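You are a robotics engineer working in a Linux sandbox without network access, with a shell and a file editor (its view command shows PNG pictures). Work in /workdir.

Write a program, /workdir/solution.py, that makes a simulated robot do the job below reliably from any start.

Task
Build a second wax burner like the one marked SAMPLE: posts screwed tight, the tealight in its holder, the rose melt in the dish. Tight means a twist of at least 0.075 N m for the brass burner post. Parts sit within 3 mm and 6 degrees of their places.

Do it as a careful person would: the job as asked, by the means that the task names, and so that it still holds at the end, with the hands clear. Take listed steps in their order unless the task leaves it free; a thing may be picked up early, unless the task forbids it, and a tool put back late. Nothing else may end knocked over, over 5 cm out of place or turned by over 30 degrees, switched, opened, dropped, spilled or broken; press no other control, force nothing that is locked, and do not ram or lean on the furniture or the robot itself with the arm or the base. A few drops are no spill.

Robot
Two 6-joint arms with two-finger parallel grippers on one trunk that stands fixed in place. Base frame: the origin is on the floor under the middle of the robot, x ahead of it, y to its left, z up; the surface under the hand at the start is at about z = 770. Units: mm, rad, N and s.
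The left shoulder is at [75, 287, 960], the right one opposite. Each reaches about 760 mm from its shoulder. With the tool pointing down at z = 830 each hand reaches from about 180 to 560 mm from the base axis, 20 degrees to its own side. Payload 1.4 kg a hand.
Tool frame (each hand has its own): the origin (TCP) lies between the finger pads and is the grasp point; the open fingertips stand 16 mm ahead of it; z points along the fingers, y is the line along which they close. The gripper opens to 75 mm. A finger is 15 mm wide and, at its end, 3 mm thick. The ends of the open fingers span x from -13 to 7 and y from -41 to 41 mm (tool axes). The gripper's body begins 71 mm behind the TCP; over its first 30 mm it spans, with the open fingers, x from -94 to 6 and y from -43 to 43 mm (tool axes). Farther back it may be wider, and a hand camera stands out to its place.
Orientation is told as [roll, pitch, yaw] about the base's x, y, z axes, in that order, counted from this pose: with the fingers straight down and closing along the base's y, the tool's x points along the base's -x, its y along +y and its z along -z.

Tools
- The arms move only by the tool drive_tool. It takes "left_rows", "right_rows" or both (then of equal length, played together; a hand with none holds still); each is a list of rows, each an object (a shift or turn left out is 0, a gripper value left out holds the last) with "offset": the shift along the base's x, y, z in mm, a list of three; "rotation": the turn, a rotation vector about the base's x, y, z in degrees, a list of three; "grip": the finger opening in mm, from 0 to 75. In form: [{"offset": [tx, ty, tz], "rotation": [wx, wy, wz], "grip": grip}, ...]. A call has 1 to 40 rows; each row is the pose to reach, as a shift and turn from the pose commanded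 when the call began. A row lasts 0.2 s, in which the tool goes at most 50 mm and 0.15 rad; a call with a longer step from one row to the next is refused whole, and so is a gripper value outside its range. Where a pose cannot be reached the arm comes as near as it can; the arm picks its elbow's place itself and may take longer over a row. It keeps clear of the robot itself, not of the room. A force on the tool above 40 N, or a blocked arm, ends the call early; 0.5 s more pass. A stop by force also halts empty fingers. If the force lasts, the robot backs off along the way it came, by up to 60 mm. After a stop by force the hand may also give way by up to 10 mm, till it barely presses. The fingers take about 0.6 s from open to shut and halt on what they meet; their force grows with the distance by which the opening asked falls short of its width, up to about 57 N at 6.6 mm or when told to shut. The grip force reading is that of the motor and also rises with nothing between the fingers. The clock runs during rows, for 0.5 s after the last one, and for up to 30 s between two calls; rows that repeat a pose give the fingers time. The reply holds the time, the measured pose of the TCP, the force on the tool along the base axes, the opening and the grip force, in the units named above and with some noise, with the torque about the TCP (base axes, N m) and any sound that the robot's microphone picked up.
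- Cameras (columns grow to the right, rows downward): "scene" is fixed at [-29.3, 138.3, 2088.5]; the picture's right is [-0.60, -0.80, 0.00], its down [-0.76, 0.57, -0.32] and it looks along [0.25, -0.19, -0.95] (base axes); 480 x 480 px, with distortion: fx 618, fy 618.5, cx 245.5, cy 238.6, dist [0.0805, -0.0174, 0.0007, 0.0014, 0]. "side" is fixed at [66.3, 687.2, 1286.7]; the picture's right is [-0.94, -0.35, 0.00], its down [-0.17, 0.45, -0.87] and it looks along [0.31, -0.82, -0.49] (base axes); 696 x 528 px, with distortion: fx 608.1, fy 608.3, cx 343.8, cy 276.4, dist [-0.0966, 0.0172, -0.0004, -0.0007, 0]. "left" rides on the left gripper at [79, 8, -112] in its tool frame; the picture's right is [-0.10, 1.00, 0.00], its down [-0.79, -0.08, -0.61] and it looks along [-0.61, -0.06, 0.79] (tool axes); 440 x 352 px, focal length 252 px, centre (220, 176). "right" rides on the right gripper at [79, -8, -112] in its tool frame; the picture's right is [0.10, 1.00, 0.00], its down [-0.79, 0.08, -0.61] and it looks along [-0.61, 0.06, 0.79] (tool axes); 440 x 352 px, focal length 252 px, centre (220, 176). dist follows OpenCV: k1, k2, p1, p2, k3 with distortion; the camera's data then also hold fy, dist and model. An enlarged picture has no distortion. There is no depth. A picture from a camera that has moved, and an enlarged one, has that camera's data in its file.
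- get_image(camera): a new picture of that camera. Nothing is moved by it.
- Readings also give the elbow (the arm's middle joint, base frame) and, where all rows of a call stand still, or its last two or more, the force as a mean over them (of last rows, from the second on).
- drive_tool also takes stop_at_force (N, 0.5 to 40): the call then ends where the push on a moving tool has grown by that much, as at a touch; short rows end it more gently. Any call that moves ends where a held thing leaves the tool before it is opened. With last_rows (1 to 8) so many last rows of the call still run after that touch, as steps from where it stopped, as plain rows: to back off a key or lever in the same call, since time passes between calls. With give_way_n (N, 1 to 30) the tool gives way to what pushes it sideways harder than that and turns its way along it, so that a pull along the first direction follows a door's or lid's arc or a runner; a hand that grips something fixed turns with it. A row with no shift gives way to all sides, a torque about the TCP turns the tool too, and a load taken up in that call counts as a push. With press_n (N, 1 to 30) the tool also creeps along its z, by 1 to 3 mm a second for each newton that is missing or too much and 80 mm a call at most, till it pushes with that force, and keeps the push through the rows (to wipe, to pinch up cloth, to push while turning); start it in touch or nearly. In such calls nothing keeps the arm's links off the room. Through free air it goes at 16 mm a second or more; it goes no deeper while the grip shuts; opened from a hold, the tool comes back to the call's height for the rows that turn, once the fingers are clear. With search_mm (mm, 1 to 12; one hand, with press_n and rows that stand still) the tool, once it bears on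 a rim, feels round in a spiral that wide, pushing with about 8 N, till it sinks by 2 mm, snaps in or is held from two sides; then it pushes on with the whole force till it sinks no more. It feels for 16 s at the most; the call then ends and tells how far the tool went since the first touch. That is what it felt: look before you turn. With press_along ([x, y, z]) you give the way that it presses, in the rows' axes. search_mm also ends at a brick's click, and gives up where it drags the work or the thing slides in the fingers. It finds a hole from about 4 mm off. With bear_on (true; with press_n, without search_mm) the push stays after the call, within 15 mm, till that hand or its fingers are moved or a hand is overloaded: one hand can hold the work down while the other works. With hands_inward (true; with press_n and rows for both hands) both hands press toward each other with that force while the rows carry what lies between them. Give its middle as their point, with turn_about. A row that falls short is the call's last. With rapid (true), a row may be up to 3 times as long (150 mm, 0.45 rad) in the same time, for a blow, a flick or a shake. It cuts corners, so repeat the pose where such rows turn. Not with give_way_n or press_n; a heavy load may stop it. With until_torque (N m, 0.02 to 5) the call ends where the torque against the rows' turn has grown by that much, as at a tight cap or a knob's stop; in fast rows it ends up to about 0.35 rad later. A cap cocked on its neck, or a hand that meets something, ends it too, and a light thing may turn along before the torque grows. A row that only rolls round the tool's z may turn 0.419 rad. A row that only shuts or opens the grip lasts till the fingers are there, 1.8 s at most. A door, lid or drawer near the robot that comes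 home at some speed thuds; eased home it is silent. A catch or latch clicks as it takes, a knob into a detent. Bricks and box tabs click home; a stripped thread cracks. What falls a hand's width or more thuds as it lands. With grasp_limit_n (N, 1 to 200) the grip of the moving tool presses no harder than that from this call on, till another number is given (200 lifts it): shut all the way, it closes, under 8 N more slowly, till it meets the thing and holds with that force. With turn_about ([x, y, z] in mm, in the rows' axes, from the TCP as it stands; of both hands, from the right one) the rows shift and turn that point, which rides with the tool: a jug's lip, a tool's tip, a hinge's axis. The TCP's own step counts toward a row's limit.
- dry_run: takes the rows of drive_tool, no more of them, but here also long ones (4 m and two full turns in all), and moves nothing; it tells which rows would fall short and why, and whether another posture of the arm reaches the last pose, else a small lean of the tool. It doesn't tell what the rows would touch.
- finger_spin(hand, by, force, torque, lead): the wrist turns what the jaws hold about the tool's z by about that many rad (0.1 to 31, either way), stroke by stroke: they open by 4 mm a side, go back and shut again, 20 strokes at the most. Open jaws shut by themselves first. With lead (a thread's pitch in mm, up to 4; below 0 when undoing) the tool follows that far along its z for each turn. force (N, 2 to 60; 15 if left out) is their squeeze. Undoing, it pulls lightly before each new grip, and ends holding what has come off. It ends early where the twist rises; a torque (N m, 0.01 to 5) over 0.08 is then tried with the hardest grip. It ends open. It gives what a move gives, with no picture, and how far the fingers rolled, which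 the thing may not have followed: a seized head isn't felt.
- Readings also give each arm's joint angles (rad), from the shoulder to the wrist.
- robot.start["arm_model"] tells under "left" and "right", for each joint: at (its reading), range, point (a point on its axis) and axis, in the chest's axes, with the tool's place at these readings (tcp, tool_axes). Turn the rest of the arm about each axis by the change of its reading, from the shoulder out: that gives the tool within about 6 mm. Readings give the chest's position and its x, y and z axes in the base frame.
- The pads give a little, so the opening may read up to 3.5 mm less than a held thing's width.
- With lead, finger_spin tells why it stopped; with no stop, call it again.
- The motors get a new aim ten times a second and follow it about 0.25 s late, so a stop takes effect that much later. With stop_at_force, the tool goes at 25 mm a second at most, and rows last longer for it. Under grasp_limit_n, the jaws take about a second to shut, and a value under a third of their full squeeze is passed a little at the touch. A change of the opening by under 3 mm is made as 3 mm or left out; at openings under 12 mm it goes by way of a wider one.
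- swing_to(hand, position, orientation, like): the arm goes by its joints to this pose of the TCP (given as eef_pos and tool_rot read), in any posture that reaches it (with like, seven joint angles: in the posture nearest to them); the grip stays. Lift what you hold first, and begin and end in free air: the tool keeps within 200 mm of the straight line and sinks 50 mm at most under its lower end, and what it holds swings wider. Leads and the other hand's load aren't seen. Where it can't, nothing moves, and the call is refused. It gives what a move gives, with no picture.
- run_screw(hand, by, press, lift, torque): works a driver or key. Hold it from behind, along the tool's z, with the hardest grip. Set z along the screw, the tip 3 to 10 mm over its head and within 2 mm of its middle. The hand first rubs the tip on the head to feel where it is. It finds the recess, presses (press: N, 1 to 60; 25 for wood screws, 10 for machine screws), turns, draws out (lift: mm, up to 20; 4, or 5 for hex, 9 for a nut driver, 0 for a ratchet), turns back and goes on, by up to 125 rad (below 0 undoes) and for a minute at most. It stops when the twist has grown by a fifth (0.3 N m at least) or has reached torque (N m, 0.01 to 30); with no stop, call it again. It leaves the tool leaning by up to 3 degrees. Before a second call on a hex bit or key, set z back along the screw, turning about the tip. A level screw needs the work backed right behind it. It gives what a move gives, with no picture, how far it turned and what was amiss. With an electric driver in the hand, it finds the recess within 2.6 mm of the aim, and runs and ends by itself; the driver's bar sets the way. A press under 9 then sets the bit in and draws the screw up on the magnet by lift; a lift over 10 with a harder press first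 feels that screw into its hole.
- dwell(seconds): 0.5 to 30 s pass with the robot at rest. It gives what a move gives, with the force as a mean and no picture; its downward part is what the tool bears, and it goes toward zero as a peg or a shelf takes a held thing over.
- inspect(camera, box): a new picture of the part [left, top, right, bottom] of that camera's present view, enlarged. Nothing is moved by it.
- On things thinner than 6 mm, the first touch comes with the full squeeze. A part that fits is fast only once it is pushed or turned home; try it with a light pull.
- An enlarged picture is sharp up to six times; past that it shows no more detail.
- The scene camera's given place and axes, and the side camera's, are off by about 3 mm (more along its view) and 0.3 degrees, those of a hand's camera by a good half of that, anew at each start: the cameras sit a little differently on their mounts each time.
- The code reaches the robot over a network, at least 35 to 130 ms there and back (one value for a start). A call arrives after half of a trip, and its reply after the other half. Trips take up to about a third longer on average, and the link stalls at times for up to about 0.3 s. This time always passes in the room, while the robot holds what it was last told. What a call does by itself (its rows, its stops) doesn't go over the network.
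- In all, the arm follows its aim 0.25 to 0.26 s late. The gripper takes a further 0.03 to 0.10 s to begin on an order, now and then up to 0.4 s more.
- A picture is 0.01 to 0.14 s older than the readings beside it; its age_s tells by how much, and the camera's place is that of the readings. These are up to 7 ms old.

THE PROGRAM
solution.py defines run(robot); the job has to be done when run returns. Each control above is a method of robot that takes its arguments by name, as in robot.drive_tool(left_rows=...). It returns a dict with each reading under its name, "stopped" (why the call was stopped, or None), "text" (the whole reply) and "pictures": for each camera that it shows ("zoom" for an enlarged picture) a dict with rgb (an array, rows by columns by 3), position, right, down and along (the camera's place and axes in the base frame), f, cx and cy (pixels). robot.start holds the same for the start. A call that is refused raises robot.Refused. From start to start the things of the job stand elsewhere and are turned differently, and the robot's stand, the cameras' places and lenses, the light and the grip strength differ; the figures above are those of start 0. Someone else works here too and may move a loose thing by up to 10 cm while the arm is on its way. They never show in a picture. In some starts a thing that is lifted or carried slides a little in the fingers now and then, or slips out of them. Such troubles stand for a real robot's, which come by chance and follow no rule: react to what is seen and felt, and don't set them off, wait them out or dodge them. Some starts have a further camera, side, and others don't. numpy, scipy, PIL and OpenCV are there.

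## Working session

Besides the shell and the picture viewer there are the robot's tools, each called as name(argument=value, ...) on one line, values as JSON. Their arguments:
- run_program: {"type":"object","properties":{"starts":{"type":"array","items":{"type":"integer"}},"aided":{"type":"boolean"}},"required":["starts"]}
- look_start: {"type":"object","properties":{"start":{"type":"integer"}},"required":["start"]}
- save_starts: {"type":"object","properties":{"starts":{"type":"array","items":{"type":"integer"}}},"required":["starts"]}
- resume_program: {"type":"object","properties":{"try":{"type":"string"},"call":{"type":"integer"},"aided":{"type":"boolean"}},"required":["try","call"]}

Start 0 reads:
clock: 0.0
left_eef_pos: [257.2, 93.4, 1017.4]
left_tool_rot: [0.002, -0.004, -0.001]
left_force: [0.1, 0.8, 0.7]
left_wrist_torque: [0.01, 0.01, -0.01]
left_opening: 75.1
left_finger_force: 0.0
left_joint angles: [0.71, 0.183, 0.0, 1.477, 1.482, 1.574, 0.709]
left_elbow: [111.0, 255.9, 1219.8]
right_eef_pos: [302.7, -139.2, 1017.8]
right_tool_rot: [0.005, 0.002, 0.002]
right_force: [-0.5, -0.4, -0.3]
right_wrist_torque: [-0.02, 0.04, -0.05]
right_opening: 75.1
right_finger_force: 0.1
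right_joint angles: [0.51, 0.227, 0.0, 1.421, 1.492, 1.566, 0.508]
right_elbow: [129.0, -261.0, 1216.9]
chest position: [-0.0, 0.0, 960.0]
chest axes: [[1.0, 0.0, 0.0], [0.0, 1.0, 0.0], [0.0, 0.0, 1.0]]
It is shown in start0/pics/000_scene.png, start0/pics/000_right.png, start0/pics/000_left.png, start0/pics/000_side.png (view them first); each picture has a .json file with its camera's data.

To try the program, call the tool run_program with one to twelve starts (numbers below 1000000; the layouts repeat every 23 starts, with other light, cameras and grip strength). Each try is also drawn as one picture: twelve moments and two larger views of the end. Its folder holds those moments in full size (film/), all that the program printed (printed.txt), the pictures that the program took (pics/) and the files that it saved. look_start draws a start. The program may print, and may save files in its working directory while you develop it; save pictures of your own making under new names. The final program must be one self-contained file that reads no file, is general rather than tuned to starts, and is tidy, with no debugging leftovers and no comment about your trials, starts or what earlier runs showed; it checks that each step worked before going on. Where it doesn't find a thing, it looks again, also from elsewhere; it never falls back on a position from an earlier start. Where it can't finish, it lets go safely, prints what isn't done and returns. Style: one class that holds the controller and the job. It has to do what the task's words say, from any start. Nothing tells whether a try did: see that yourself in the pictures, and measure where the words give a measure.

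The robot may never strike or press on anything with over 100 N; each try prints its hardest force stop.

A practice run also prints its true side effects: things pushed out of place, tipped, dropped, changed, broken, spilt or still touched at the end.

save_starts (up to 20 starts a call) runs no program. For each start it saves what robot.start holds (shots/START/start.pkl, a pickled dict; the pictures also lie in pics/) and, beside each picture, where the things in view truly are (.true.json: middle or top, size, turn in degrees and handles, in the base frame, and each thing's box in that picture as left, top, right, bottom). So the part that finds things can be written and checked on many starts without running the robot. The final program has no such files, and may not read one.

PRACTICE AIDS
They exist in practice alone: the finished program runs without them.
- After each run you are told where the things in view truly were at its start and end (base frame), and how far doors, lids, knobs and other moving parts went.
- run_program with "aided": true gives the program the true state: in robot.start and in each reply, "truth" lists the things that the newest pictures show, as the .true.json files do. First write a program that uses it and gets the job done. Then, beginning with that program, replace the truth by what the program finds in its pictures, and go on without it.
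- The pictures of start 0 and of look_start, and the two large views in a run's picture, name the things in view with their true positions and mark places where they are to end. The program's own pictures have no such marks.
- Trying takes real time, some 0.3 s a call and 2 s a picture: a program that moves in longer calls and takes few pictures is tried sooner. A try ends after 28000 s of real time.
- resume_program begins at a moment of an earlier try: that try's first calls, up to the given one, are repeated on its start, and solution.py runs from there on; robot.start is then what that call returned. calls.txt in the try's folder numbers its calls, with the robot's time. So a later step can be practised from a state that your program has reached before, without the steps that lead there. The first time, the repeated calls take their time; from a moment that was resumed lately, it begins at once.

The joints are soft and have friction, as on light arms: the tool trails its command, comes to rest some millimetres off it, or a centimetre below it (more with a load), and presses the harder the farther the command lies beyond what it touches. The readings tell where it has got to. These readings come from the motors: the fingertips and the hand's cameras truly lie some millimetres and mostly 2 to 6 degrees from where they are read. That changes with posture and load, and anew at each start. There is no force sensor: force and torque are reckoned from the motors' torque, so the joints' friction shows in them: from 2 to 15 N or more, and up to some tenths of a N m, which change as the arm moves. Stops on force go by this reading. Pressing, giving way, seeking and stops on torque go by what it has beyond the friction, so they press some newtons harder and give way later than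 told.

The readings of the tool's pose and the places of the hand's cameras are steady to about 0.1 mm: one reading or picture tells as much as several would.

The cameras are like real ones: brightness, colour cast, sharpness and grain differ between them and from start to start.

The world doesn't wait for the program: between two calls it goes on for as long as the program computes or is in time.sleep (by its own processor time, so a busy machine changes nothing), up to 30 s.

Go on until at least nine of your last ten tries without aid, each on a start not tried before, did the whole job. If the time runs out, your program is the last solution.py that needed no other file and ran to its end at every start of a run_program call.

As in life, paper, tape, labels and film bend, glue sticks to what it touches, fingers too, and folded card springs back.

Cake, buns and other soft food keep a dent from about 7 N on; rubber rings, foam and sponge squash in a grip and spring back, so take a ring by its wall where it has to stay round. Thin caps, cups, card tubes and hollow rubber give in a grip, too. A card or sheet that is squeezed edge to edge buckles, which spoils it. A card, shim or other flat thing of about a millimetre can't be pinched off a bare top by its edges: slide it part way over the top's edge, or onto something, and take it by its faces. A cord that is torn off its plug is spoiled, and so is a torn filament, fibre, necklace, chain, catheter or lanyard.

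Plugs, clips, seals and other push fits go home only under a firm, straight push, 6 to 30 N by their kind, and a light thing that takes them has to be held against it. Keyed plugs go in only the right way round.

```bash
cd /workdir; ls -laR . | head -50; cat start0/pics/*.json | head -150; nproc; free -g; python3 -c "import sys, cv2, scipy, numpy; print(sys.version, cv2.__version__, scipy.__version__, numpy.__version__)"
```

```text
.:
total 16
drwxr-xr-x  4 agent agent 4096 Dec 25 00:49 .
drwxr-xr-x 22 root  root  4096 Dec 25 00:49 ..
drwxr-xr-x  2 agent agent 4096 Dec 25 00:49 pics
drwxr-xr-x  3 agent agent 4096 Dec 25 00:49 start0

./pics:
total 8
drwxr-xr-x 2 agent agent 4096 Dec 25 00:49 .
drwxr-xr-x 4 agent agent 4096 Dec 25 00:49 ..

./start0:
total 12
drwxr-xr-x 3 agent agent 4096 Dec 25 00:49 .
drwxr-xr-x 4 agent agent 4096 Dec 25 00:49 ..
drwxr-xr-x 2 agent agent 4096 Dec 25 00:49 pics

./start0/pics:
total 1468
drwxr-xr-x 2 agent agent   4096 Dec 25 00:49 .
drwxr-xr-x 3 agent agent   4096 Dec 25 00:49 ..
-rw-r--r-- 1 agent agent    195 Jan  1  1970 000_left.json
-rw-r--r-- 1 agent agent 227651 Jan  1  1970 000_left.png
-rw-r--r-- 1 agent agent    197 Jan  1  1970 000_right.json
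-rw-r--r-- 1 agent agent 261322 Jan  1  1970 000_right.png
-rw-r--r-- 1 agent agent    274 Jan  1  1970 000_scene.json
-rw-r--r-- 1 agent agent 400036 Jan  1  1970 000_scene.png
-rw-r--r-- 1 agent agent    276 Jan  1  1970 000_side.json
-rw-r--r-- 1 agent agent 583448 Jan  1  1970 000_side.png
{"position": [178.9, 100.0, 1128.5], "right": [0.1013, 0.9948, 0.0031], "down": [0.7843, -0.0818, 0.615], "along": [0.6121, -0.0599, -0.7885], "f": 251.6, "cx": 220.0, "cy": 176.0, "age_s": 0.11}{"position": [223.9, -148.7, 1131.4], "right": [-0.0971, 0.9953, 0.0063], "down": [0.7881, 0.0731, 0.6112], "along": [0.6079, 0.0643, -0.7914], "f": 251.6, "cx": 220.0, "cy": 176.0, "age_s": 0.092}{"position": [-29.3, 138.3, 2088.5], "right": [-0.6011, -0.7992, 0.0], "down": [-0.7581, 0.5702, -0.3166], "along": [0.253, -0.1903, -0.9486], "f": 618.0, "cx": 245.5, "cy": 238.6, "fy": 618.5, "dist": [0.0805, -0.0174, 0.0007, 0.0014, 0], "model": "radial", "age_s": 0.092}{"position": [66.3, 687.2, 1286.7], "right": [-0.9354, -0.3537, 0.0], "down": [-0.1719, 0.4547, -0.8739], "along": [0.3091, -0.8174, -0.4861], "f": 608.1, "cx": 343.8, "cy": 276.4, "fy": 608.3, "dist": [-0.0966, 0.0172, -0.0004, -0.0007, 0], "model": "radial", "age_s": 0.093}2
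               total        used        free      shared  buff/cache   available
Mem:               3           0           3           0           0           3
Swap:              0           0           0
3.13.15 (main, Aug  5 2026, 12:25:43) [GCC 15.3.0] 4.12.0 1.16.1 2.3.5
```

View /workdir/start0/pics/000_scene.png

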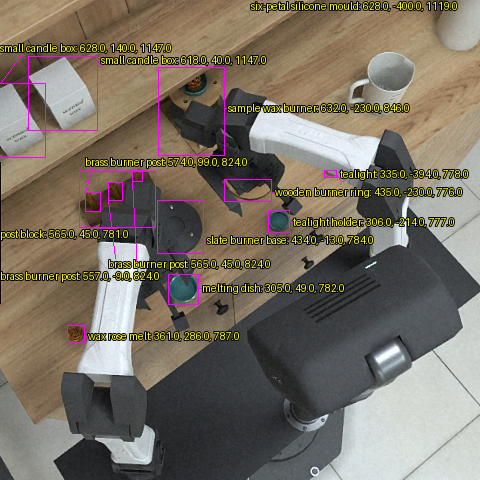

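View /workdir/start0/pics/000_right.png

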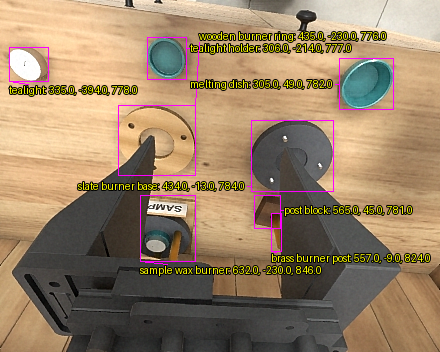

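View /workdir/start0/pics/000_left.png

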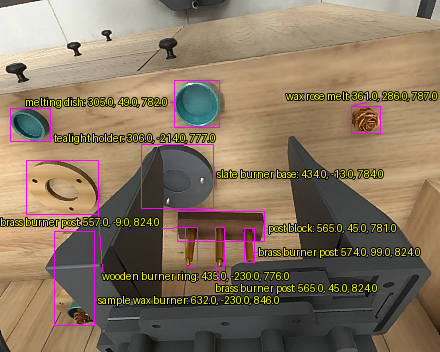

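View /workdir/start0/pics/000_side.png

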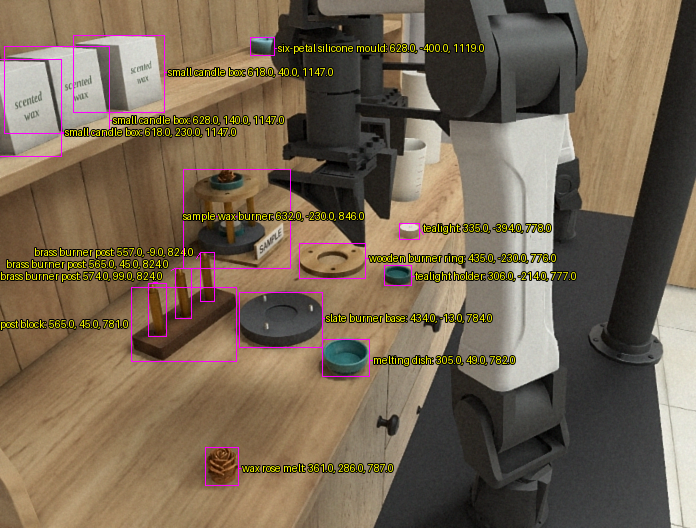

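save_starts(starts=[0,1,2,3,4,5,6,7,8,9,10,11])

```text
shots/0: start.pkl, pics/000_scene.true.json, pics/000_right.true.json, pics/000_left.true.json, pics/000_side.true.json
shots/1: start.pkl, pics/000_scene.true.json, pics/000_right.true.json, pics/000_left.true.json, pics/000_side.true.json
shots/2: start.pkl, pics/000_scene.true.json, pics/000_right.true.json, pics/000_left.true.json, pics/000_side.true.json
shots/3: start.pkl, pics/000_scene.true.json, pics/000_right.true.json, pics/000_left.true.json, pics/000_side.true.json
shots/4: start.pkl, pics/000_scene.true.json, pics/000_right.true.json, pics/000_left.true.json, pics/000_side.true.json
shots/5: start.pkl, pics/000_scene.true.json, pics/000_right.true.json, pics/000_left.true.json, pics/000_side.true.json
shots/6: start.pkl, pics/000_scene.true.json, pics/000_right.true.json, pics/000_left.true.json, pics/000_side.true.json
shots/7: start.pkl, pics/000_scene.true.json, pics/000_right.true.json, pics/000_left.true.json, pics/000_side.true.json
shots/8: start.pkl, pics/000_scene.true.json, pics/000_right.true.json, pics/000_left.true.json, pics/000_side.true.json
shots/9: start.pkl, pics/000_scene.true.json, pics/000_right.true.json, pics/000_left.true.json, pics/000_side.true.json
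shots/10: start.pkl, pics/000_scene.true.json, pics/000_right.true.json, pics/000_left.true.json, pics/000_side.true.json
shots/11: start.pkl, pics/000_scene.true.json, pics/000_right.true.json, pics/000_left.true.json, pics/000_side.true.json
```

```bash
cd /workdir; ls -R shots/0 shots/1; cat shots/0/pics/000_side.true.json; echo; python3 -c "
import pickle
s=pickle.load(open('shots/0/start.pkl','rb'))
for k,v in s.items():
    if k=='pictures':
        for c,p in v.items(): print(c,{a:(b.shape if a=='rgb' else b) for a,b in p.items()})
    else: print(k,':',v)
"
```

```text
shots/0:
pics
start.pkl

shots/0/pics:
000_left.json
000_left.png
000_left.true.json
000_right.json
000_right.png
000_right.true.json
000_scene.json
000_scene.png
000_scene.true.json
000_side.json
000_side.png
000_side.true.json

shots/1:
pics
start.pkl

shots/1/pics:
000_left.json
000_left.png
000_left.true.json
000_right.json
000_right.png
000_right.true.json
000_scene.json
000_scene.png
000_scene.true.json
000_side.json
000_side.png
000_side.true.json
{"time_s": 0.0, "things": [{"name": "slate burner base", "centre": [434.0, -13.0, 784.0], "size": [128.0, 128.0, 29.0], "yaw": -1.0, "tilt": 0, "foot_top_z": [770.0, 799.0], "box": [239, 292, 322, 347]}, {"name": "tealight holder", "centre": [306.0, -214.0, 777.0], "size": [48.0, 48.0, 14.0], "yaw": 171.0, "tilt": 0, "foot_top_z": [770.0, 784.0], "box": [384, 265, 411, 285]}, {"name": "tealight", "centre": [335.0, -394.0, 778.0], "size": [38.0, 38.0, 17.0], "yaw": 141.0, "tilt": 0, "foot_top_z": [770.0, 787.0], "box": [399, 223, 419, 239]}, {"name": "wooden burner ring", "centre": [435.0, -230.0, 776.0], "size": [120.0, 120.0, 11.0], "yaw": -97.0, "tilt": 0, "foot_top_z": [770.0, 781.0], "box": [299, 243, 365, 278]}, {"name": "melting dish", "centre":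 [305.0, 49.0, 782.0], "size": [63.0, 61.0, 24.0], "yaw": -73.0, "tilt": 0, "foot_top_z": [770.0, 794.0], "box": [322, 339, 369, 376]}, {"name": "wax rose melt", "centre": [361.0, 286.0, 787.0], "size": [33.0, 32.0, 34.0], "yaw": -61.0, "tilt": 0, "foot_top_z": [770.0, 804.0], "box": [205, 447, 238, 485]}, {"name": "brass burner post", "centre": [574.0, 99.0, 824.0], "size": [16.0, 16.0, 96.0], "yaw": -99.0, "tilt": 0, "foot_top_z": [776.0, 872.0], "box": [148, 283, 166, 336]}, {"name": "brass burner post", "centre": [565.0, 45.0, 824.0], "size": [16.0, 16.0, 96.0], "yaw": -99.0, "tilt": 0, "foot_top_z": [776.0, 872.0], "box": [175, 268, 191, 318]}, {"name": "brass burner post", "centre": [557.0, -9.0, 824.0], "size": [16.0, 16.0, 96.0], "yaw": -99.0, "tilt": 0, "foot_top_z": [776.0, 872.0], "box": [200, 252, 214, 301]}, {"name": "small candle box", "centre": [618.0, 40.0, 1147.0], "size": [70.0, 70.0, 80.0], "yaw": -92.0, "tilt": 0, "foot_top_z": [1107.0, 1187.0], "box": [73, 35, 164, 112]}, {"name": "post block", "centre": [565.0, 45.0, 781.0], "size": [170.0, 60.0, 22.0], "yaw": -99.0, "tilt": 0, "foot_top_z": [770.0, 792.0], "box": [131, 287, 236, 361]}, {"name": "small candle box", "centre": [628.0, 140.0, 1147.0], "size": [70.0, 70.0, 80.0], "yaw": -95.0, "tilt": 0, "foot_top_z": [1107.0, 1187.0], "box": [4, 46, 109, 133]}, {"name": "sample wax burner", "centre": [632.0, -230.0, 846.0], "size": [136.0, 158.0, 151.0], "yaw": -90.0, "tilt": 0, "foot_top_z": [770.0, 921.0], "box": [183, 169, 290, 268]}, {"name": "small candle box", "centre": [618.0, 230.0, 1147.0], "size": [70.0, 70.0, 80.0], "yaw": -85.0, "tilt": 0, "foot_top_z": [1107.0, 1187.0], "box": [-30, 59, 61, 156]}, {"name": "six-petal silicone mould", "centre": [628.0, -400.0, 1119.0], "size": [72.0, 72.0,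 24.0], "yaw": 90.0, "tilt": 0, "foot_top_z": [1107.0, 1131.0], "box": [250, 37, 274, 55]}]}
stopped : None
text : clock: 0.0
left_eef_pos: [257.2, 93.4, 1017.4]
left_tool_rot: [0.002, -0.004, -0.001]
left_force: [0.1, 0.8, 0.7]
left_wrist_torque: [0.01, 0.01, -0.01]
left_opening: 75.1
left_finger_force: 0.0
left_joint angles: [0.71, 0.183, 0.0, 1.477, 1.482, 1.574, 0.709]
left_elbow: [111.0, 255.9, 1219.8]
right_eef_pos: [302.7, -139.2, 1017.8]
right_tool_rot: [0.005, 0.002, 0.002]
right_force: [-0.5, -0.4, -0.3]
right_wrist_torque: [-0.02, 0.04, -0.05]
right_opening: 75.1
right_finger_force: 0.1
right_joint angles: [0.51, 0.227, 0.0, 1.421, 1.492, 1.566, 0.508]
right_elbow: [129.0, -261.0, 1216.9]
chest position: [-0.0, 0.0, 960.0]
chest axes: [[1.0, 0.0, 0.0], [0.0, 1.0, 0.0], [0.0, 0.0, 1.0]]
clock : 0.0
left_eef_pos : [257.2, 93.4, 1017.4]
left_tool_rot : [0.002, -0.004, -0.001]
left_force : [0.1, 0.8, 0.7]
left_wrist_torque : [0.01, 0.01, -0.01]
left_opening : 75.1
left_finger_force : 0.0
left_joint angles : [0.71, 0.183, 0.0, 1.477, 1.482, 1.574, 0.709]
left_elbow : [111.0, 255.9, 1219.8]
right_eef_pos : [302.7, -139.2, 1017.8]
right_tool_rot : [0.005, 0.002, 0.002]
right_force : [-0.5, -0.4, -0.3]
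right_wrist_torque : [-0.02, 0.04, -0.05]
right_opening : 75.1
right_finger_force : 0.1
right_joint angles : [0.51, 0.227, 0.0, 1.421, 1.492, 1.566, 0.508]
right_elbow : [129.0, -261.0, 1216.9]
chest position : [-0.0, 0.0, 960.0]
chest axes : [[1.0, 0.0, 0.0], [0.0, 1.0, 0.0], [0.0, 0.0, 1.0]]
scene {'position': array([ -29.3,  138.3, 2088.5]), 'right': array([-0.6011, -0.7992,  0.    ]), 'down': array([-0.7581,  0.5702, -0.3166]), 'along': array([ 0.253 , -0.1903, -0.9486]), 'f': 618.0, 'cx': 245.5, 'cy': 238.6, 'fy': 618.5, 'dist': array([ 0.0805, -0.0174,  0.0007,  0.0014,  0.    ]), 'model': 'radial', 'age_s': 0.092, 'rgb': (480, 480, 3)}
right {'position': array([ 223.9, -148.7, 1131.4]), 'right': array([-0.0971,  0.9953,  0.0063]), 'down': array([0.7881, 0.0731, 0.6112]), 'along': array([ 0.6079,  0.0643, -0.7914]), 'f': 251.6, 'cx': 220.0, 'cy': 176.0, 'age_s': 0.092, 'rgb': (352, 440, 3)}
left {'position': array([ 178.9,  100. , 1128.5]), 'right': array([0.1013, 0.9948, 0.0031]), 'down': array([ 0.7843, -0.0818,  0.615 ]), 'along': array([ 0.6121, -0.0599, -0.7885]), 'f': 251.6, 'cx': 220.0, 'cy': 176.0, 'age_s': 0.11, 'rgb': (352, 440, 3)}
side {'position': array([  66.3,  687.2, 1286.7]), 'right': array([-0.9354, -0.3537,  0.    ]), 'down': array([-0.1719,  0.4547, -0.8739]), 'along': array([ 0.3091, -0.8174, -0.4861]), 'f': 608.1, 'cx': 343.8, 'cy': 276.4, 'fy': 608.3, 'dist': array([-0.0966,  0.0172, -0.0004, -0.0007,  0.    ]), 'model': 'radial', 'age_s': 0.093, 'rgb': (528, 696, 3)}
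arm_model : {'left': {'at': [0.71087, 0.18256, 0.0, 1.47568, 1.48109, 1.57394, 0.70878], 'range': [[-2.58309, 3.01942], [-1.53589, 2.05949], [0.0, 0.0], [0.03491, 3.05433], [-1.53589, 1.53589], [0.03491, 3.10669], [-2.05949, 2.05949]], 'point': [[60.0, 300.0, -40.9], [75.1, 286.9, 0.0], [75.1, 286.9, 0.0], [111.5, 255.6, 259.6], [300.4, 93.0, 297.9], [330.5, 67.1, 224.0], [300.7, 92.9, 188.6]], 'axis': [[0.0, 0.0, -1.0], [0.6524, 0.7578, 0.0], [0.0, 0.0, 0.0], [0.6524, 0.7578, 0.0], [0.6524, 0.7578, 0.0], [0.7578, -0.6524, 0.002], [-0.0036, -0.001, 1.0]], 'slides': [False, False, False, False, False, False, False], 'tcp': [257.1, 93.2, 57.5], 'tool_axes': [[-1.0, 0.0019, -0.0036], [0.0019, 1.0, 0.0011], [0.0036, 0.001, -1.0]]}, 'right': {'at': [0.50894, 0.22759, 0.0, 1.42087, 1.49243, 1.56556, 0.50719], 'range': [[-2.58309, 3.01942], [-1.53589, 2.05949], [0.0, 0.0], [0.03491, 3.05433], [-1.53589, 1.53589], [0.03491, 3.10669], [-2.05949, 2.05949]], 'point': [[60.0, -300.0, -40.9], [77.5, -290.2, 0.0], [77.5, -290.2, 0.0], [129.5, -261.2, 257.2], [346.9, -139.9, 298.0], [381.4, -120.7, 224.0], [346.8, -139.8, 188.7]], 'axis': [[0.0, 0.0, 1.0], [-0.4872, 0.8733, 0.0], [0.0, 0.0, 0.0], [-0.4872, 0.8733, 0.0], [-0.4872, 0.8733, 0.0], [-0.8733, -0.4872, -0.0007], [-0.002, 0.0049, -1.0]], 'slides': [False, False, False, False, False, False, False], 'tcp': [302.6, -139.2, 57.8], 'tool_axes': [[-1.0, -0.0018, 0.002], [-0.0018, 1.0, 0.0049], [-0.002, 0.0049, -1.0]]}}
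```

save_starts(starts=[12,13,14,15,16,17,18,19,20,21,22])

```text
shots/12: start.pkl, pics/000_scene.true.json, pics/000_right.true.json, pics/000_left.true.json, pics/000_side.true.json
shots/13: start.pkl, pics/000_scene.true.json, pics/000_right.true.json, pics/000_left.true.json, pics/000_side.true.json
shots/14: start.pkl, pics/000_scene.true.json, pics/000_right.true.json, pics/000_left.true.json, pics/000_side.true.json
shots/15: start.pkl, pics/000_scene.true.json, pics/000_right.true.json, pics/000_left.true.json, pics/000_side.true.json
shots/16: start.pkl, pics/000_scene.true.json, pics/000_right.true.json, pics/000_left.true.json, pics/000_side.true.json
shots/17: start.pkl, pics/000_scene.true.json, pics/000_right.true.json, pics/000_left.true.json, pics/000_side.true.json
shots/18: start.pkl, pics/000_scene.true.json, pics/000_right.true.json, pics/000_left.true.json, pics/000_side.true.json
shots/19: start.pkl, pics/000_scene.true.json, pics/000_right.true.json, pics/000_left.true.json, pics/000_side.true.json
shots/20: start.pkl, pics/000_scene.true.json, pics/000_right.true.json, pics/000_left.true.json, pics/000_side.true.json
shots/21: start.pkl, pics/000_scene.true.json, pics/000_right.true.json, pics/000_left.true.json, pics/000_side.true.json
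shots/22: start.pkl, pics/000_scene.true.json, pics/000_right.true.json, pics/000_left.true.json, pics/000_side.true.json
```

```bash
cd /workdir; mkdir -p dev; cat > dev/lay.py <<'E'
import json,glob,pickle,numpy as np
for s in range(23):
    th={}
    for f in glob.glob(f'shots/{s}/pics/*.true.json'):
        for t in json.load(open(f))['things']:
            th[(t['name'],tuple(t['centre']))]=t
    st=pickle.load(open(f'shots/{s}/start.pkl','rb'))
    print('== start',s, list(st['pictures']), st['left_eef_pos'], st['right_eef_pos'], st['chest position'], st['pictures']['scene']['position'], st['pictures'].get('side',{}).get('position'))
    for k,t in sorted(th.items()):
        if 'candle box' in t['name'] or 'mould' in t['name']: continue
        print('   ',t['name'],t['centre'],t['size'],t['yaw'],t['foot_top_z'])
E
python3 dev/lay.py
```

```text
== start 0 ['scene', 'right', 'left', 'side'] [257.2, 93.4, 1017.4] [302.7, -139.2, 1017.8] [-0.0, 0.0, 960.0] [ -29.3  138.3 2088.5] [  66.3  687.2 1286.7]
    brass burner post [557.0, -9.0, 824.0] [16.0, 16.0, 96.0] -99.0 [776.0, 872.0]
    brass burner post [565.0, 45.0, 824.0] [16.0, 16.0, 96.0] -99.0 [776.0, 872.0]
    brass burner post [574.0, 99.0, 824.0] [16.0, 16.0, 96.0] -99.0 [776.0, 872.0]
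    melting dish [305.0, 49.0, 782.0] [63.0, 61.0, 24.0] -73.0 [770.0, 794.0]
    post block [565.0, 45.0, 781.0] [170.0, 60.0, 22.0] -99.0 [770.0, 792.0]
    sample wax burner [632.0, -230.0, 846.0] [136.0, 158.0, 151.0] -90.0 [770.0, 921.0]
    slate burner base [434.0, -13.0, 784.0] [128.0, 128.0, 29.0] -1.0 [770.0, 799.0]
    tealight [335.0, -394.0, 778.0] [38.0, 38.0, 17.0] 141.0 [770.0, 787.0]
    tealight holder [306.0, -214.0, 777.0] [48.0, 48.0, 14.0] 171.0 [770.0, 784.0]
    wax rose melt [361.0, 286.0, 787.0] [33.0, 32.0, 34.0] -61.0 [770.0, 804.0]
    wooden burner ring [435.0, -230.0, 776.0] [120.0, 120.0, 11.0] -97.0 [770.0, 781.0]
== start 1 ['scene', 'right', 'left', 'side'] [335.5, 209.8, 991.2] [288.1, -422.4, 989.1] [0.0, -0.0, 960.0] [ 485.5   31.  1843. ] [ 142.4  814.3 1136.8]
    brass burner post [604.0, 212.0, 824.0] [16.0, 16.0, 96.0] -97.0 [776.0, 872.0]
    brass burner post [611.0, 266.0, 824.0] [16.0, 16.0, 96.0] -97.0 [776.0, 872.0]
    brass burner post [618.0, 321.0, 824.0] [16.0, 16.0, 96.0] -97.0 [776.0, 872.0]
    measuring jug [464.0, -483.0, 830.0] [151.0, 99.0, 120.0] 70.0 [770.0, 890.0]
    melting dish [453.0, 200.0, 782.0] [63.0, 61.0, 24.0] -64.0 [770.0, 794.0]
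    post block [611.0, 266.0, 781.0] [170.0, 60.0, 22.0] -97.0 [770.0, 792.0]
    slate burner base [470.0, 59.0, 784.0] [128.0, 128.0, 29.0] 101.0 [770.0, 799.0]
    tealight [553.0, -251.0, 778.0] [38.0, 38.0, 17.0] 162.0 [770.0, 787.0]
    tealight holder [396.0, -128.0, 777.0] [48.0, 48.0, 14.0] -20.0 [770.0, 784.0]
    wax rose melt [371.0, 374.0, 787.0] [33.0, 32.0, 34.0] -64.0 [770.0, 804.0]
    wooden burner ring [523.0, -111.0, 776.0] [120.0, 120.0, 11.0] -88.0 [770.0, 781.0]
== start 2 ['scene', 'right', 'left', 'side'] [278.4, 184.8, 1033.6] [261.0, -80.0, 991.4] [-0.1, -0.0, 960.0] [ 445.7  169.6 1740.1] [ 155.6 -775.7 1101.8]
    brass burner post [433.0, 154.0, 824.0] [16.0, 16.0, 96.0] -92.0 [776.0, 872.0]
    brass burner post [434.0, 208.0, 824.0] [16.0, 16.0, 96.0] -92.0 [776.0, 872.0]
    brass burner post [436.0, 263.0, 824.0] [16.0, 16.0, 96.0] -92.0 [776.0, 872.0]
    melting dish [346.0, 99.0, 782.0] [63.0, 61.0, 24.0] -103.0 [770.0, 794.0]
    post block [434.0, 208.0, 781.0] [170.0, 60.0, 22.0] -92.0 [770.0, 792.0]
    sample wax burner [632.0, -230.0, 846.0] [136.0, 158.0, 151.0] -90.0 [770.0, 921.0]
    slate burner base [528.0, -26.0, 784.0] [128.0, 128.0, 29.0] -141.0 [770.0, 799.0]
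    tealight [323.0, -16.0, 778.0] [38.0, 38.0, 17.0] -71.0 [770.0, 787.0]
    tealight holder [325.0, -178.0, 777.0] [48.0, 48.0, 14.0] 79.0 [770.0, 784.0]
    wax rose melt [594.0, 184.0, 787.0] [33.0, 32.0, 34.0] 70.0 [770.0, 804.0]
    wooden burner ring [438.0, -205.0, 776.0] [120.0, 120.0, 11.0] -80.0 [770.0, 781.0]
== start 3 ['scene', 'right', 'left', 'side'] [329.0, 217.1, 991.8] [258.8, -86.6, 992.1] [-0.2, -0.1, 960.0] [ 479.2 -276.  1753.2] [ 198.2 -804.3 1095.2]
    brass burner post [446.0, 248.0, 824.0] [16.0, 16.0, 96.0] -88.0 [776.0, 872.0]
    brass burner post [449.0, 193.0, 824.0] [16.0, 16.0, 96.0] -88.0 [776.0, 872.0]
    brass burner post [451.0, 138.0, 824.0] [16.0, 16.0, 96.0] -88.0 [776.0, 872.0]
    melting dish [336.0, 205.0, 782.0] [63.0, 61.0, 24.0] 60.0 [770.0, 794.0]
    post block [449.0, 193.0, 781.0] [170.0, 60.0, 22.0] -88.0 [770.0, 792.0]
    sample wax burner [632.0, -180.0, 846.0] [136.0, 158.0, 151.0] -90.0 [770.0, 921.0]
    slate burner base [405.0, 9.0, 784.0] [128.0, 128.0, 29.0] 179.0 [770.0, 799.0]
    tealight [339.0, -244.0, 778.0] [38.0, 38.0, 17.0] 130.0 [770.0, 787.0]
    tealight holder [547.0, 82.0, 777.0] [48.0, 48.0, 14.0] 133.0 [770.0, 784.0]Traceback (most recent call last):
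  File "/workdir/dev/lay.py", line 11, in <module>
    print('   ',t['name'],t['centre'],t['size'],t['yaw'],t['foot_top_z'])
                                      ~^^^^^^^^
KeyError: 'size'
```

```bash
cd /workdir; cat > dev/mont.py <<'E'
import pickle,numpy as np,cv2
def mont(cam,starts,cols,name):
    ims=[]
    for s in starts:
        st=pickle.load(open(f'shots/{s}/start.pkl','rb'))
        if cam in st['pictures']:
            im=st['pictures'][cam]['rgb'][:,:,::-1].copy(); cv2.putText(im,str(s),(5,20),0,0.7,(0,0,255),2); ims.append(im)
    h=max(i.shape[0] for i in ims); w=max(i.shape[1] for i in ims)
    rows=(len(ims)+cols-1)//cols
    M=np.zeros((rows*h,cols*w,3),np.uint8)
    for i,im in enumerate(ims): M[i//cols*h:i//cols*h+im.shape[0],i%cols*w:i%cols*w+im.shape[1]]=im
    cv2.imwrite(name,M)
mont('scene',range(12),4,'dev/m_scene.png')
mont('left',range(12),4,'dev/m_left.png')
mont('side',range(6),3,'dev/m_side.png')
E
python3 dev/mont.py
```

```text
(no output)
```

```bash
cd /workdir; cat > dev/lay.py <<'E'
import json,glob,pickle,numpy as np
for s in range(23):
    th={}
    for f in glob.glob(f'shots/{s}/pics/*.true.json'):
        for t in json.load(open(f))['things']:
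            if 'size' not in t: print('   ??',t); continue
            th[(t['name'],tuple(t['centre']))]=t
    st=pickle.load(open(f'shots/{s}/start.pkl','rb'))
    print('== start',s, 'side' in st['pictures'], st['left_eef_pos'], st['right_eef_pos'], st['pictures']['scene']['position'])
    print('    '+'; '.join(f"{t['name'].split()[-1] if 'post' not in t['name'] else t['name'].split()[-1]} {int(t['centre'][0])},{int(t['centre'][1])}@{int(t['yaw'])}"+(f" z{t['foot_top_z'][0]}" if 'base' in t['name'] else '') for k,t in sorted(th.items()) if not('candle box' in t['name'] or 'mould' in t['name'] or 'brass' in t['name'])))
E
python3 dev/lay.py
```

```text
== start 0 True [257.2, 93.4, 1017.4] [302.7, -139.2, 1017.8] [ -29.3  138.3 2088.5]
    dish 305,49@-73; block 565,45@-99; burner 632,-230@-90; base 434,-13@-1 z770.0; tealight 335,-394@141; holder 306,-214@171; melt 361,286@-61; ring 435,-230@-97
== start 1 True [335.5, 209.8, 991.2] [288.1, -422.4, 989.1] [ 485.5   31.  1843. ]
    jug 464,-483@70; dish 453,200@-64; block 611,266@-97; base 470,59@101 z770.0; tealight 553,-251@162; holder 396,-128@-20; melt 371,374@-64; ring 523,-111@-88
== start 2 True [278.4, 184.8, 1033.6] [261.0, -80.0, 991.4] [ 445.7  169.6 1740.1]
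    dish 346,99@-103; block 434,208@-92; burner 632,-230@-90; base 528,-26@-141 z770.0; tealight 323,-16@-71; holder 325,-178@79; melt 594,184@70; ring 438,-205@-80
   ?? {'name': 'top hutch drawer', 'centre': [427.0, -250.0, 604.0], 'handles': [[246.0, -250.0, 635.0]], 'moves': 'slides', 'axis': [-1.0, 0.0, 0.0], 'now': 0.0, 'shut_open': [0.0, 368.0], 'box': [319, 443, 345, 561]}
   ?? {'name': 'top hutch drawer', 'centre': [427.0, -250.0, 604.0], 'handles': [[246.0, -250.0, 635.0]], 'moves': 'slides', 'axis': [-1.0, 0.0, 0.0], 'now': 0.0, 'shut_open': [0.0, 368.0]}
   ?? {'name': 'top hutch drawer', 'centre': [427.0, -250.0, 604.0], 'handles': [[246.0, -250.0, 635.0]], 'moves': 'slides', 'axis': [-1.0, 0.0, 0.0], 'now': 0.0, 'shut_open': [0.0, 368.0], 'box': [0, 16, 284, 71]}
   ?? {'name': 'top hutch drawer', 'centre': [427.0, -250.0, 604.0], 'handles': [[246.0, -250.0, 635.0]], 'moves': 'slides', 'axis': [-1.0, 0.0, 0.0], 'now': 0.0, 'shut_open': [0.0, 368.0]}
== start 3 True [329.0, 217.1, 991.8] [258.8, -86.6, 992.1] [ 479.2 -276.  1753.2]
    dish 336,205@60; block 449,193@-88; burner 632,-180@-90; base 405,9@179 z770.0; tealight 339,-244@130; holder 547,82@133; melt 472,370@-90; ring 462,-147@-90
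== start 4 True [307.3, 248.0, 991.6] [271.8, -17.3, 991.6] [ 488.9   70.7 1784.4]
    dish 371,165@-179; block 511,245@-123; burner 632,-180@-90; base 497,5@65 z770.0; tealight 367,-3@142; holder 367,73@89; melt 285,173@-94; ring 442,-246@65
== start 5 True [237.6, 489.1, 990.4] [314.0, -110.9, 991.2] [  47.9 -219.4 2176.7]
    dish 579,120@-54; block 432,210@-99; burner 682,-230@-90; base 448,0@91 z770.0; tealight 537,-143@43; holder 517,-400@27; melt 699,149@44; ring 411,-234@-76
== start 6 True [271.4, 193.2, 1030.3] [268.7, -51.1, 991.5] [ 440.5 -203.4 1812.2]
    dish 306,176@90; block 432,229@-79; burner 632,-180@-90; base 446,18@-114 z770.0; tealight 331,-119@130; holder 407,-330@-146; melt 547,321@-77; ring 455,-199@-83
   ?? {'name': 'top hutch drawer', 'centre': [427.0, -200.0, 604.0], 'handles': [[246.0, -200.0, 635.0]], 'moves': 'slides', 'axis': [-1.0, 0.0, 0.0], 'now': 0.0, 'shut_open': [0.0, 368.0], 'box': [406, 234, 448, 438]}
   ?? {'name': 'top hutch drawer', 'centre': [427.0, -200.0, 604.0], 'handles': [[246.0, -200.0, 635.0]], 'moves': 'slides', 'axis': [-1.0, 0.0, 0.0], 'now': 0.0, 'shut_open': [0.0, 368.0]}
   ?? {'name': 'top hutch drawer', 'centre': [427.0, -200.0, 604.0], 'handles': [[246.0, -200.0, 635.0]], 'moves': 'slides', 'axis': [-1.0, 0.0, 0.0], 'now': 0.0, 'shut_open': [0.0, 368.0], 'box': [0, 6, 270, 51]}
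   ?? {'name': 'top hutch drawer', 'centre': [427.0, -200.0, 604.0], 'handles': [[246.0, -200.0, 635.0]], 'moves': 'slides', 'axis': [-1.0, 0.0, 0.0], 'now': 0.0, 'shut_open': [0.0, 368.0]}
== start 7 True [319.6, 229.6, 1020.0] [266.3, -52.1, 991.6] [ 507.1  288.8 1786.6]
    dish 337,78@-88; block 434,262@-69; burner 632,-130@-90; base 480,51@120 z770.0; tealight 355,-219@91; holder 310,-96@-5; melt 433,419@-27; ring 465,-156@-101
   ?? {'name': 'top hutch drawer', 'centre': [427.0, -300.0, 604.0], 'handles': [[246.0, -300.0, 635.0]], 'moves': 'slides', 'axis': [-1.0, 0.0, 0.0], 'now': 0.0, 'shut_open': [0.0, 368.0], 'box': [308, 380, 409, 561]}
   ?? {'name': 'top hutch drawer', 'centre': [427.0, -300.0, 604.0], 'handles': [[246.0, -300.0, 635.0]], 'moves': 'slides', 'axis': [-1.0, 0.0, 0.0], 'now': 0.0, 'shut_open': [0.0, 368.0], 'box': [275, 262, 439, 343]}
   ?? {'name': 'top hutch drawer', 'centre': [427.0, -300.0, 604.0], 'handles': [[246.0, -300.0, 635.0]], 'moves': 'slides', 'axis': [-1.0, 0.0, 0.0], 'now': 0.0, 'shut_open': [0.0, 368.0], 'box': [0, 0, 290, 27]}
   ?? {'name': 'top hutch drawer', 'centre': [427.0, -300.0, 604.0], 'handles': [[246.0, -300.0, 635.0]], 'moves': 'slides', 'axis': [-1.0, 0.0, 0.0], 'now': 0.0, 'shut_open': [0.0, 368.0]}
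== start 8 True [268.8, 451.3, 1012.9] [290.7, -161.7, 990.5] [ -30.   153.6 2154.5]
    dish 561,-73@59; burner 632,-230@-90; base 412,-28@-88 z770.0; tealight 319,-313@-120; holder 284,-23@-58; melt 443,163@131; ring 404,-193@-85
   ?? {'name': 'top hutch drawer', 'centre': [427.0, -350.0, 604.0], 'handles': [[246.0, -350.0, 635.0]], 'moves': 'slides', 'axis': [-1.0, 0.0, 0.0], 'now': 0.0, 'shut_open': [0.0, 368.0], 'box': [496, 312, 536, 359]}
   ?? {'name': 'top hutch drawer', 'centre': [427.0, -350.0, 604.0], 'handles': [[246.0, -350.0, 635.0]], 'moves': 'slides', 'axis': [-1.0, 0.0, 0.0], 'now': 0.0, 'shut_open': [0.0, 368.0], 'box': [252, 330, 390, 442]}
   ?? {'name': 'top hutch drawer', 'centre': [427.0, -350.0, 604.0], 'handles': [[246.0, -350.0, 635.0]], 'moves': 'slides', 'axis': [-1.0, 0.0, 0.0], 'now': 0.0, 'shut_open': [0.0, 368.0], 'box': [147, 25, 440, 86]}
   ?? {'name': 'top hutch drawer', 'centre': [427.0, -350.0, 604.0], 'handles': [[246.0, -350.0, 635.0]], 'moves': 'slides', 'axis': [-1.0, 0.0, 0.0], 'now': 0.0, 'shut_open': [0.0, 368.0]}
== start 9 True [266.5, 452.3, 990.3] [254.7, -470.9, 989.2] [ 105.2 -205.2 1825.8]
    jug 415,-632@70; dish 452,56@31; base 421,-89@-97 z770.0; tealight 564,-108@-16; holder 458,-203@98; melt 300,66@-120; ring 437,-359@-42
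== start 10 True [287.8, 170.1, 990.7] [265.6, -454.4, 989.2] [ 159.6 -343.4 1740.2]
    jug 464,-583@70; dish 409,98@-87; block 638,132@-116; base 421,-38@-100 z770.0; tealight 391,-188@-8; holder 501,97@66; melt 393,225@138; ring 517,-235@-86
   ?? {'name': 'top hutch drawer', 'centre': [427.0, -300.0, 604.0], 'handles': [[246.0, -300.0, 635.0]], 'moves': 'slides', 'axis': [-1.0, 0.0, 0.0], 'now': 0.0, 'shut_open': [0.0, 368.0]}
   ?? {'name': 'top hutch drawer', 'centre': [427.0, -300.0, 604.0], 'handles': [[246.0, -300.0, 635.0]], 'moves': 'slides', 'axis': [-1.0, 0.0, 0.0], 'now': 0.0, 'shut_open': [0.0, 368.0]}
   ?? {'name': 'top hutch drawer', 'centre': [427.0, -300.0, 604.0], 'handles': [[246.0, -300.0, 635.0]], 'moves': 'slides', 'axis': [-1.0, 0.0, 0.0], 'now': 0.0, 'shut_open': [0.0, 368.0], 'box': [178, 0, 262, 9]}
   ?? {'name': 'top hutch drawer', 'centre': [427.0, -300.0, 604.0], 'handles': [[246.0, -300.0, 635.0]], 'moves': 'slides', 'axis': [-1.0, 0.0, 0.0], 'now': 0.0, 'shut_open': [0.0, 368.0], 'box': [0, 28, 99, 50]}
== start 11 True [285.8, 173.3, 990.9] [313.9, -114.6, 990.6] [ 435.2 -327.8 2079.4]
    dish 301,86@176; block 477,152@-95; burner 632,-230@-90; base 416,-45@-85 z770.0; tealight 349,-153@-81; holder 561,-99@-124; melt 327,189@72; ring 440,-261@-90
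== start 12 True [334.1, 211.0, 990.2] [266.2, -61.0, 990.2] [ 194.1 -285.9 2131.7]
    dish 392,185@-58; block 584,188@-96; burner 632,-180@-90; base 406,24@-90 z770.0; tealight 345,-314@-174; holder 299,14@-81; melt 372,282@6; ring 379,-146@-132
== start 13 True [257.4, 469.3, 990.9] [266.7, -458.2, 990.0] [ 540.6  -45.3 1911.4]
    jug 564,-533@70; dish 463,-151@-1; block 520,226@-95; base 547,29@-146 z770.0; tealight 470,-273@-127; holder 699,17@-93; melt 649,271@84; ring 581,-215@-4
   ?? {'name': 'top hutch drawer', 'centre': [427.0, -400.0, 604.0], 'handles': [[246.0, -400.0, 635.0]], 'moves': 'slides', 'axis': [-1.0, 0.0, 0.0], 'now': 0.0, 'shut_open': [0.0, 368.0]}
   ?? {'name': 'top hutch drawer', 'centre': [427.0, -400.0, 604.0], 'handles': [[246.0, -400.0, 635.0]], 'moves': 'slides', 'axis': [-1.0, 0.0, 0.0], 'now': 0.0, 'shut_open': [0.0, 368.0], 'box': [305, 187, 478, 323]}
   ?? {'name': 'top hutch drawer', 'centre': [427.0, -400.0, 604.0], 'handles': [[246.0, -400.0, 635.0]], 'moves': 'slides', 'axis': [-1.0, 0.0, 0.0], 'now': 0.0, 'shut_open': [0.0, 368.0]}
   ?? {'name': 'top hutch drawer', 'centre': [427.0, -400.0, 604.0], 'handles': [[246.0, -400.0, 635.0]], 'moves': 'slides', 'axis': [-1.0, 0.0, 0.0], 'now': 0.0, 'shut_open': [0.0, 368.0]}
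== start 14 True [279.5, 435.9, 990.5] [332.3, -212.5, 991.7] [  79.4  159.4 1831. ]
    dish 319,2@-72; block 485,100@-92; burner 632,-330@-90; base 587,-173@-94 z770.0; tealight 398,-218@-78; holder 438,-73@176; melt 402,156@-159; ring 439,-342@-111
== start 15 True [274.6, 448.4, 990.3] [298.8, -147.8, 991.6] [  63.6  141.2 1827.4]
    dish 331,74@-60; block 425,139@-89; burner 632,-280@-90; base 546,-92@-43 z770.0; tealight 321,-371@106; holder 377,-115@-82; melt 523,38@-141; ring 364,-252@-82
   ?? {'name': 'top hutch drawer', 'centre': [427.0, -300.0, 604.0], 'handles': [[246.0, -300.0, 635.0]], 'moves': 'slides', 'axis': [-1.0, 0.0, 0.0], 'now': 0.0, 'shut_open': [0.0, 368.0], 'box': [395, 321, 454, 456]}
   ?? {'name': 'top hutch drawer', 'centre': [427.0, -300.0, 604.0], 'handles': [[246.0, -300.0, 635.0]], 'moves': 'slides', 'axis': [-1.0, 0.0, 0.0], 'now': 0.0, 'shut_open': [0.0, 368.0]}
   ?? {'name': 'top hutch drawer', 'centre': [427.0, -300.0, 604.0], 'handles': [[246.0, -300.0, 635.0]], 'moves': 'slides', 'axis': [-1.0, 0.0, 0.0], 'now': 0.0, 'shut_open': [0.0, 368.0]}
   ?? {'name': 'top hutch drawer', 'centre': [427.0, -300.0, 604.0], 'handles': [[246.0, -300.0, 635.0]], 'moves': 'slides', 'axis': [-1.0, 0.0, 0.0], 'now': 0.0, 'shut_open': [0.0, 368.0], 'box': [0, 44, 128, 73]}
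== start 16 True [247.4, 113.9, 1027.5] [315.7, -109.7, 991.7] [ 453.1  -39.1 2107.1]
    dish 344,110@-116; block 537,104@-106; burner 632,-230@-90; base 339,-46@24 z770.0; tealight 309,-249@154; holder 513,-97@103; melt 342,199@169; ring 429,-226@-100
== start 17 True [221.7, 506.0, 991.3] [290.6, -414.4, 988.8] [ 171.9  262.2 1844.3]
    jug 465,-482@70; dish 373,150@155; block 446,298@-92; base 568,46@105 z770.0; tealight 378,-220@25; holder 399,20@-114; melt 591,345@9; ring 506,-175@119
== start 18 True [308.5, 125.4, 991.9] [303.4, -139.3, 1013.3] [ 193.2  829.6 1774.3]
    dish 283,-4@-168; block 365,198@-69; burner 632,-230@-90; base 425,-53@-17 z770.0; tealight 318,-191@127; holder 318,-264@-166; melt 512,223@66; ring 434,-220@3
   ?? {'name': 'top hutch drawer', 'centre': [427.0, -250.0, 604.0], 'handles': [[246.0, -250.0, 635.0]], 'moves': 'slides', 'axis': [-1.0, 0.0, 0.0], 'now': 0.0, 'shut_open': [0.0, 368.0], 'box': [297, 388, 343, 561]}
   ?? {'name': 'top hutch drawer', 'centre': [427.0, -250.0, 604.0], 'handles': [[246.0, -250.0, 635.0]], 'moves': 'slides', 'axis': [-1.0, 0.0, 0.0], 'now': 0.0, 'shut_open': [0.0, 368.0]}
   ?? {'name': 'top hutch drawer', 'centre': [427.0, -250.0, 604.0], 'handles': [[246.0, -250.0, 635.0]], 'moves': 'slides', 'axis': [-1.0, 0.0, 0.0], 'now': 0.0, 'shut_open': [0.0, 368.0], 'box': [187, 0, 295, 24]}
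   ?? {'name': 'top hutch drawer', 'centre': [427.0, -250.0, 604.0], 'handles': [[246.0, -250.0, 635.0]], 'moves': 'slides', 'axis': [-1.0, 0.0, 0.0], 'now': 0.0, 'shut_open': [0.0, 368.0]}
== start 19 True [244.0, 484.0, 1018.6] [312.6, -118.1, 991.4] [ 434.3   94.3 1830.2]
    dish 322,-5@-124; block 408,215@-101; burner 632,-180@-90; base 461,45@-89 z770.0; tealight 436,-245@-143; holder 333,82@93; melt 457,387@134; ring 444,-103@-88
== start 20 True [329.1, 219.7, 991.5] [269.3, -41.0, 1016.1] [ 213.9 -336.9 2112.4]
    dish 324,155@-35; block 482,258@-80; burner 632,-180@-90; base 489,27@-121 z770.0; tealight 320,-164@4; holder 356,-85@-162; melt 335,325@156; ring 434,-264@-3
== start 21 True [269.6, 455.8, 990.0] [287.9, -169.3, 991.8] [ 401.7  195.7 1897.2]
    dish 354,-63@-91; block 514,124@-89; base 504,-67@-22 z770.0; tealight 349,-174@61; holder 378,92@-75; melt 387,246@171; ring 504,-319@-82
== start 22 True [239.8, 487.7, 989.4] [256.1, -95.3, 1017.5] [ 416.9  421.2 1820.1]
    dish 465,-132@86; block 448,213@-88; burner 632,-180@-90; base 409,25@-89 z770.0; tealight 302,-26@-57; holder 330,-137@51; melt 364,219@-137; ring 407,-271@-110
```

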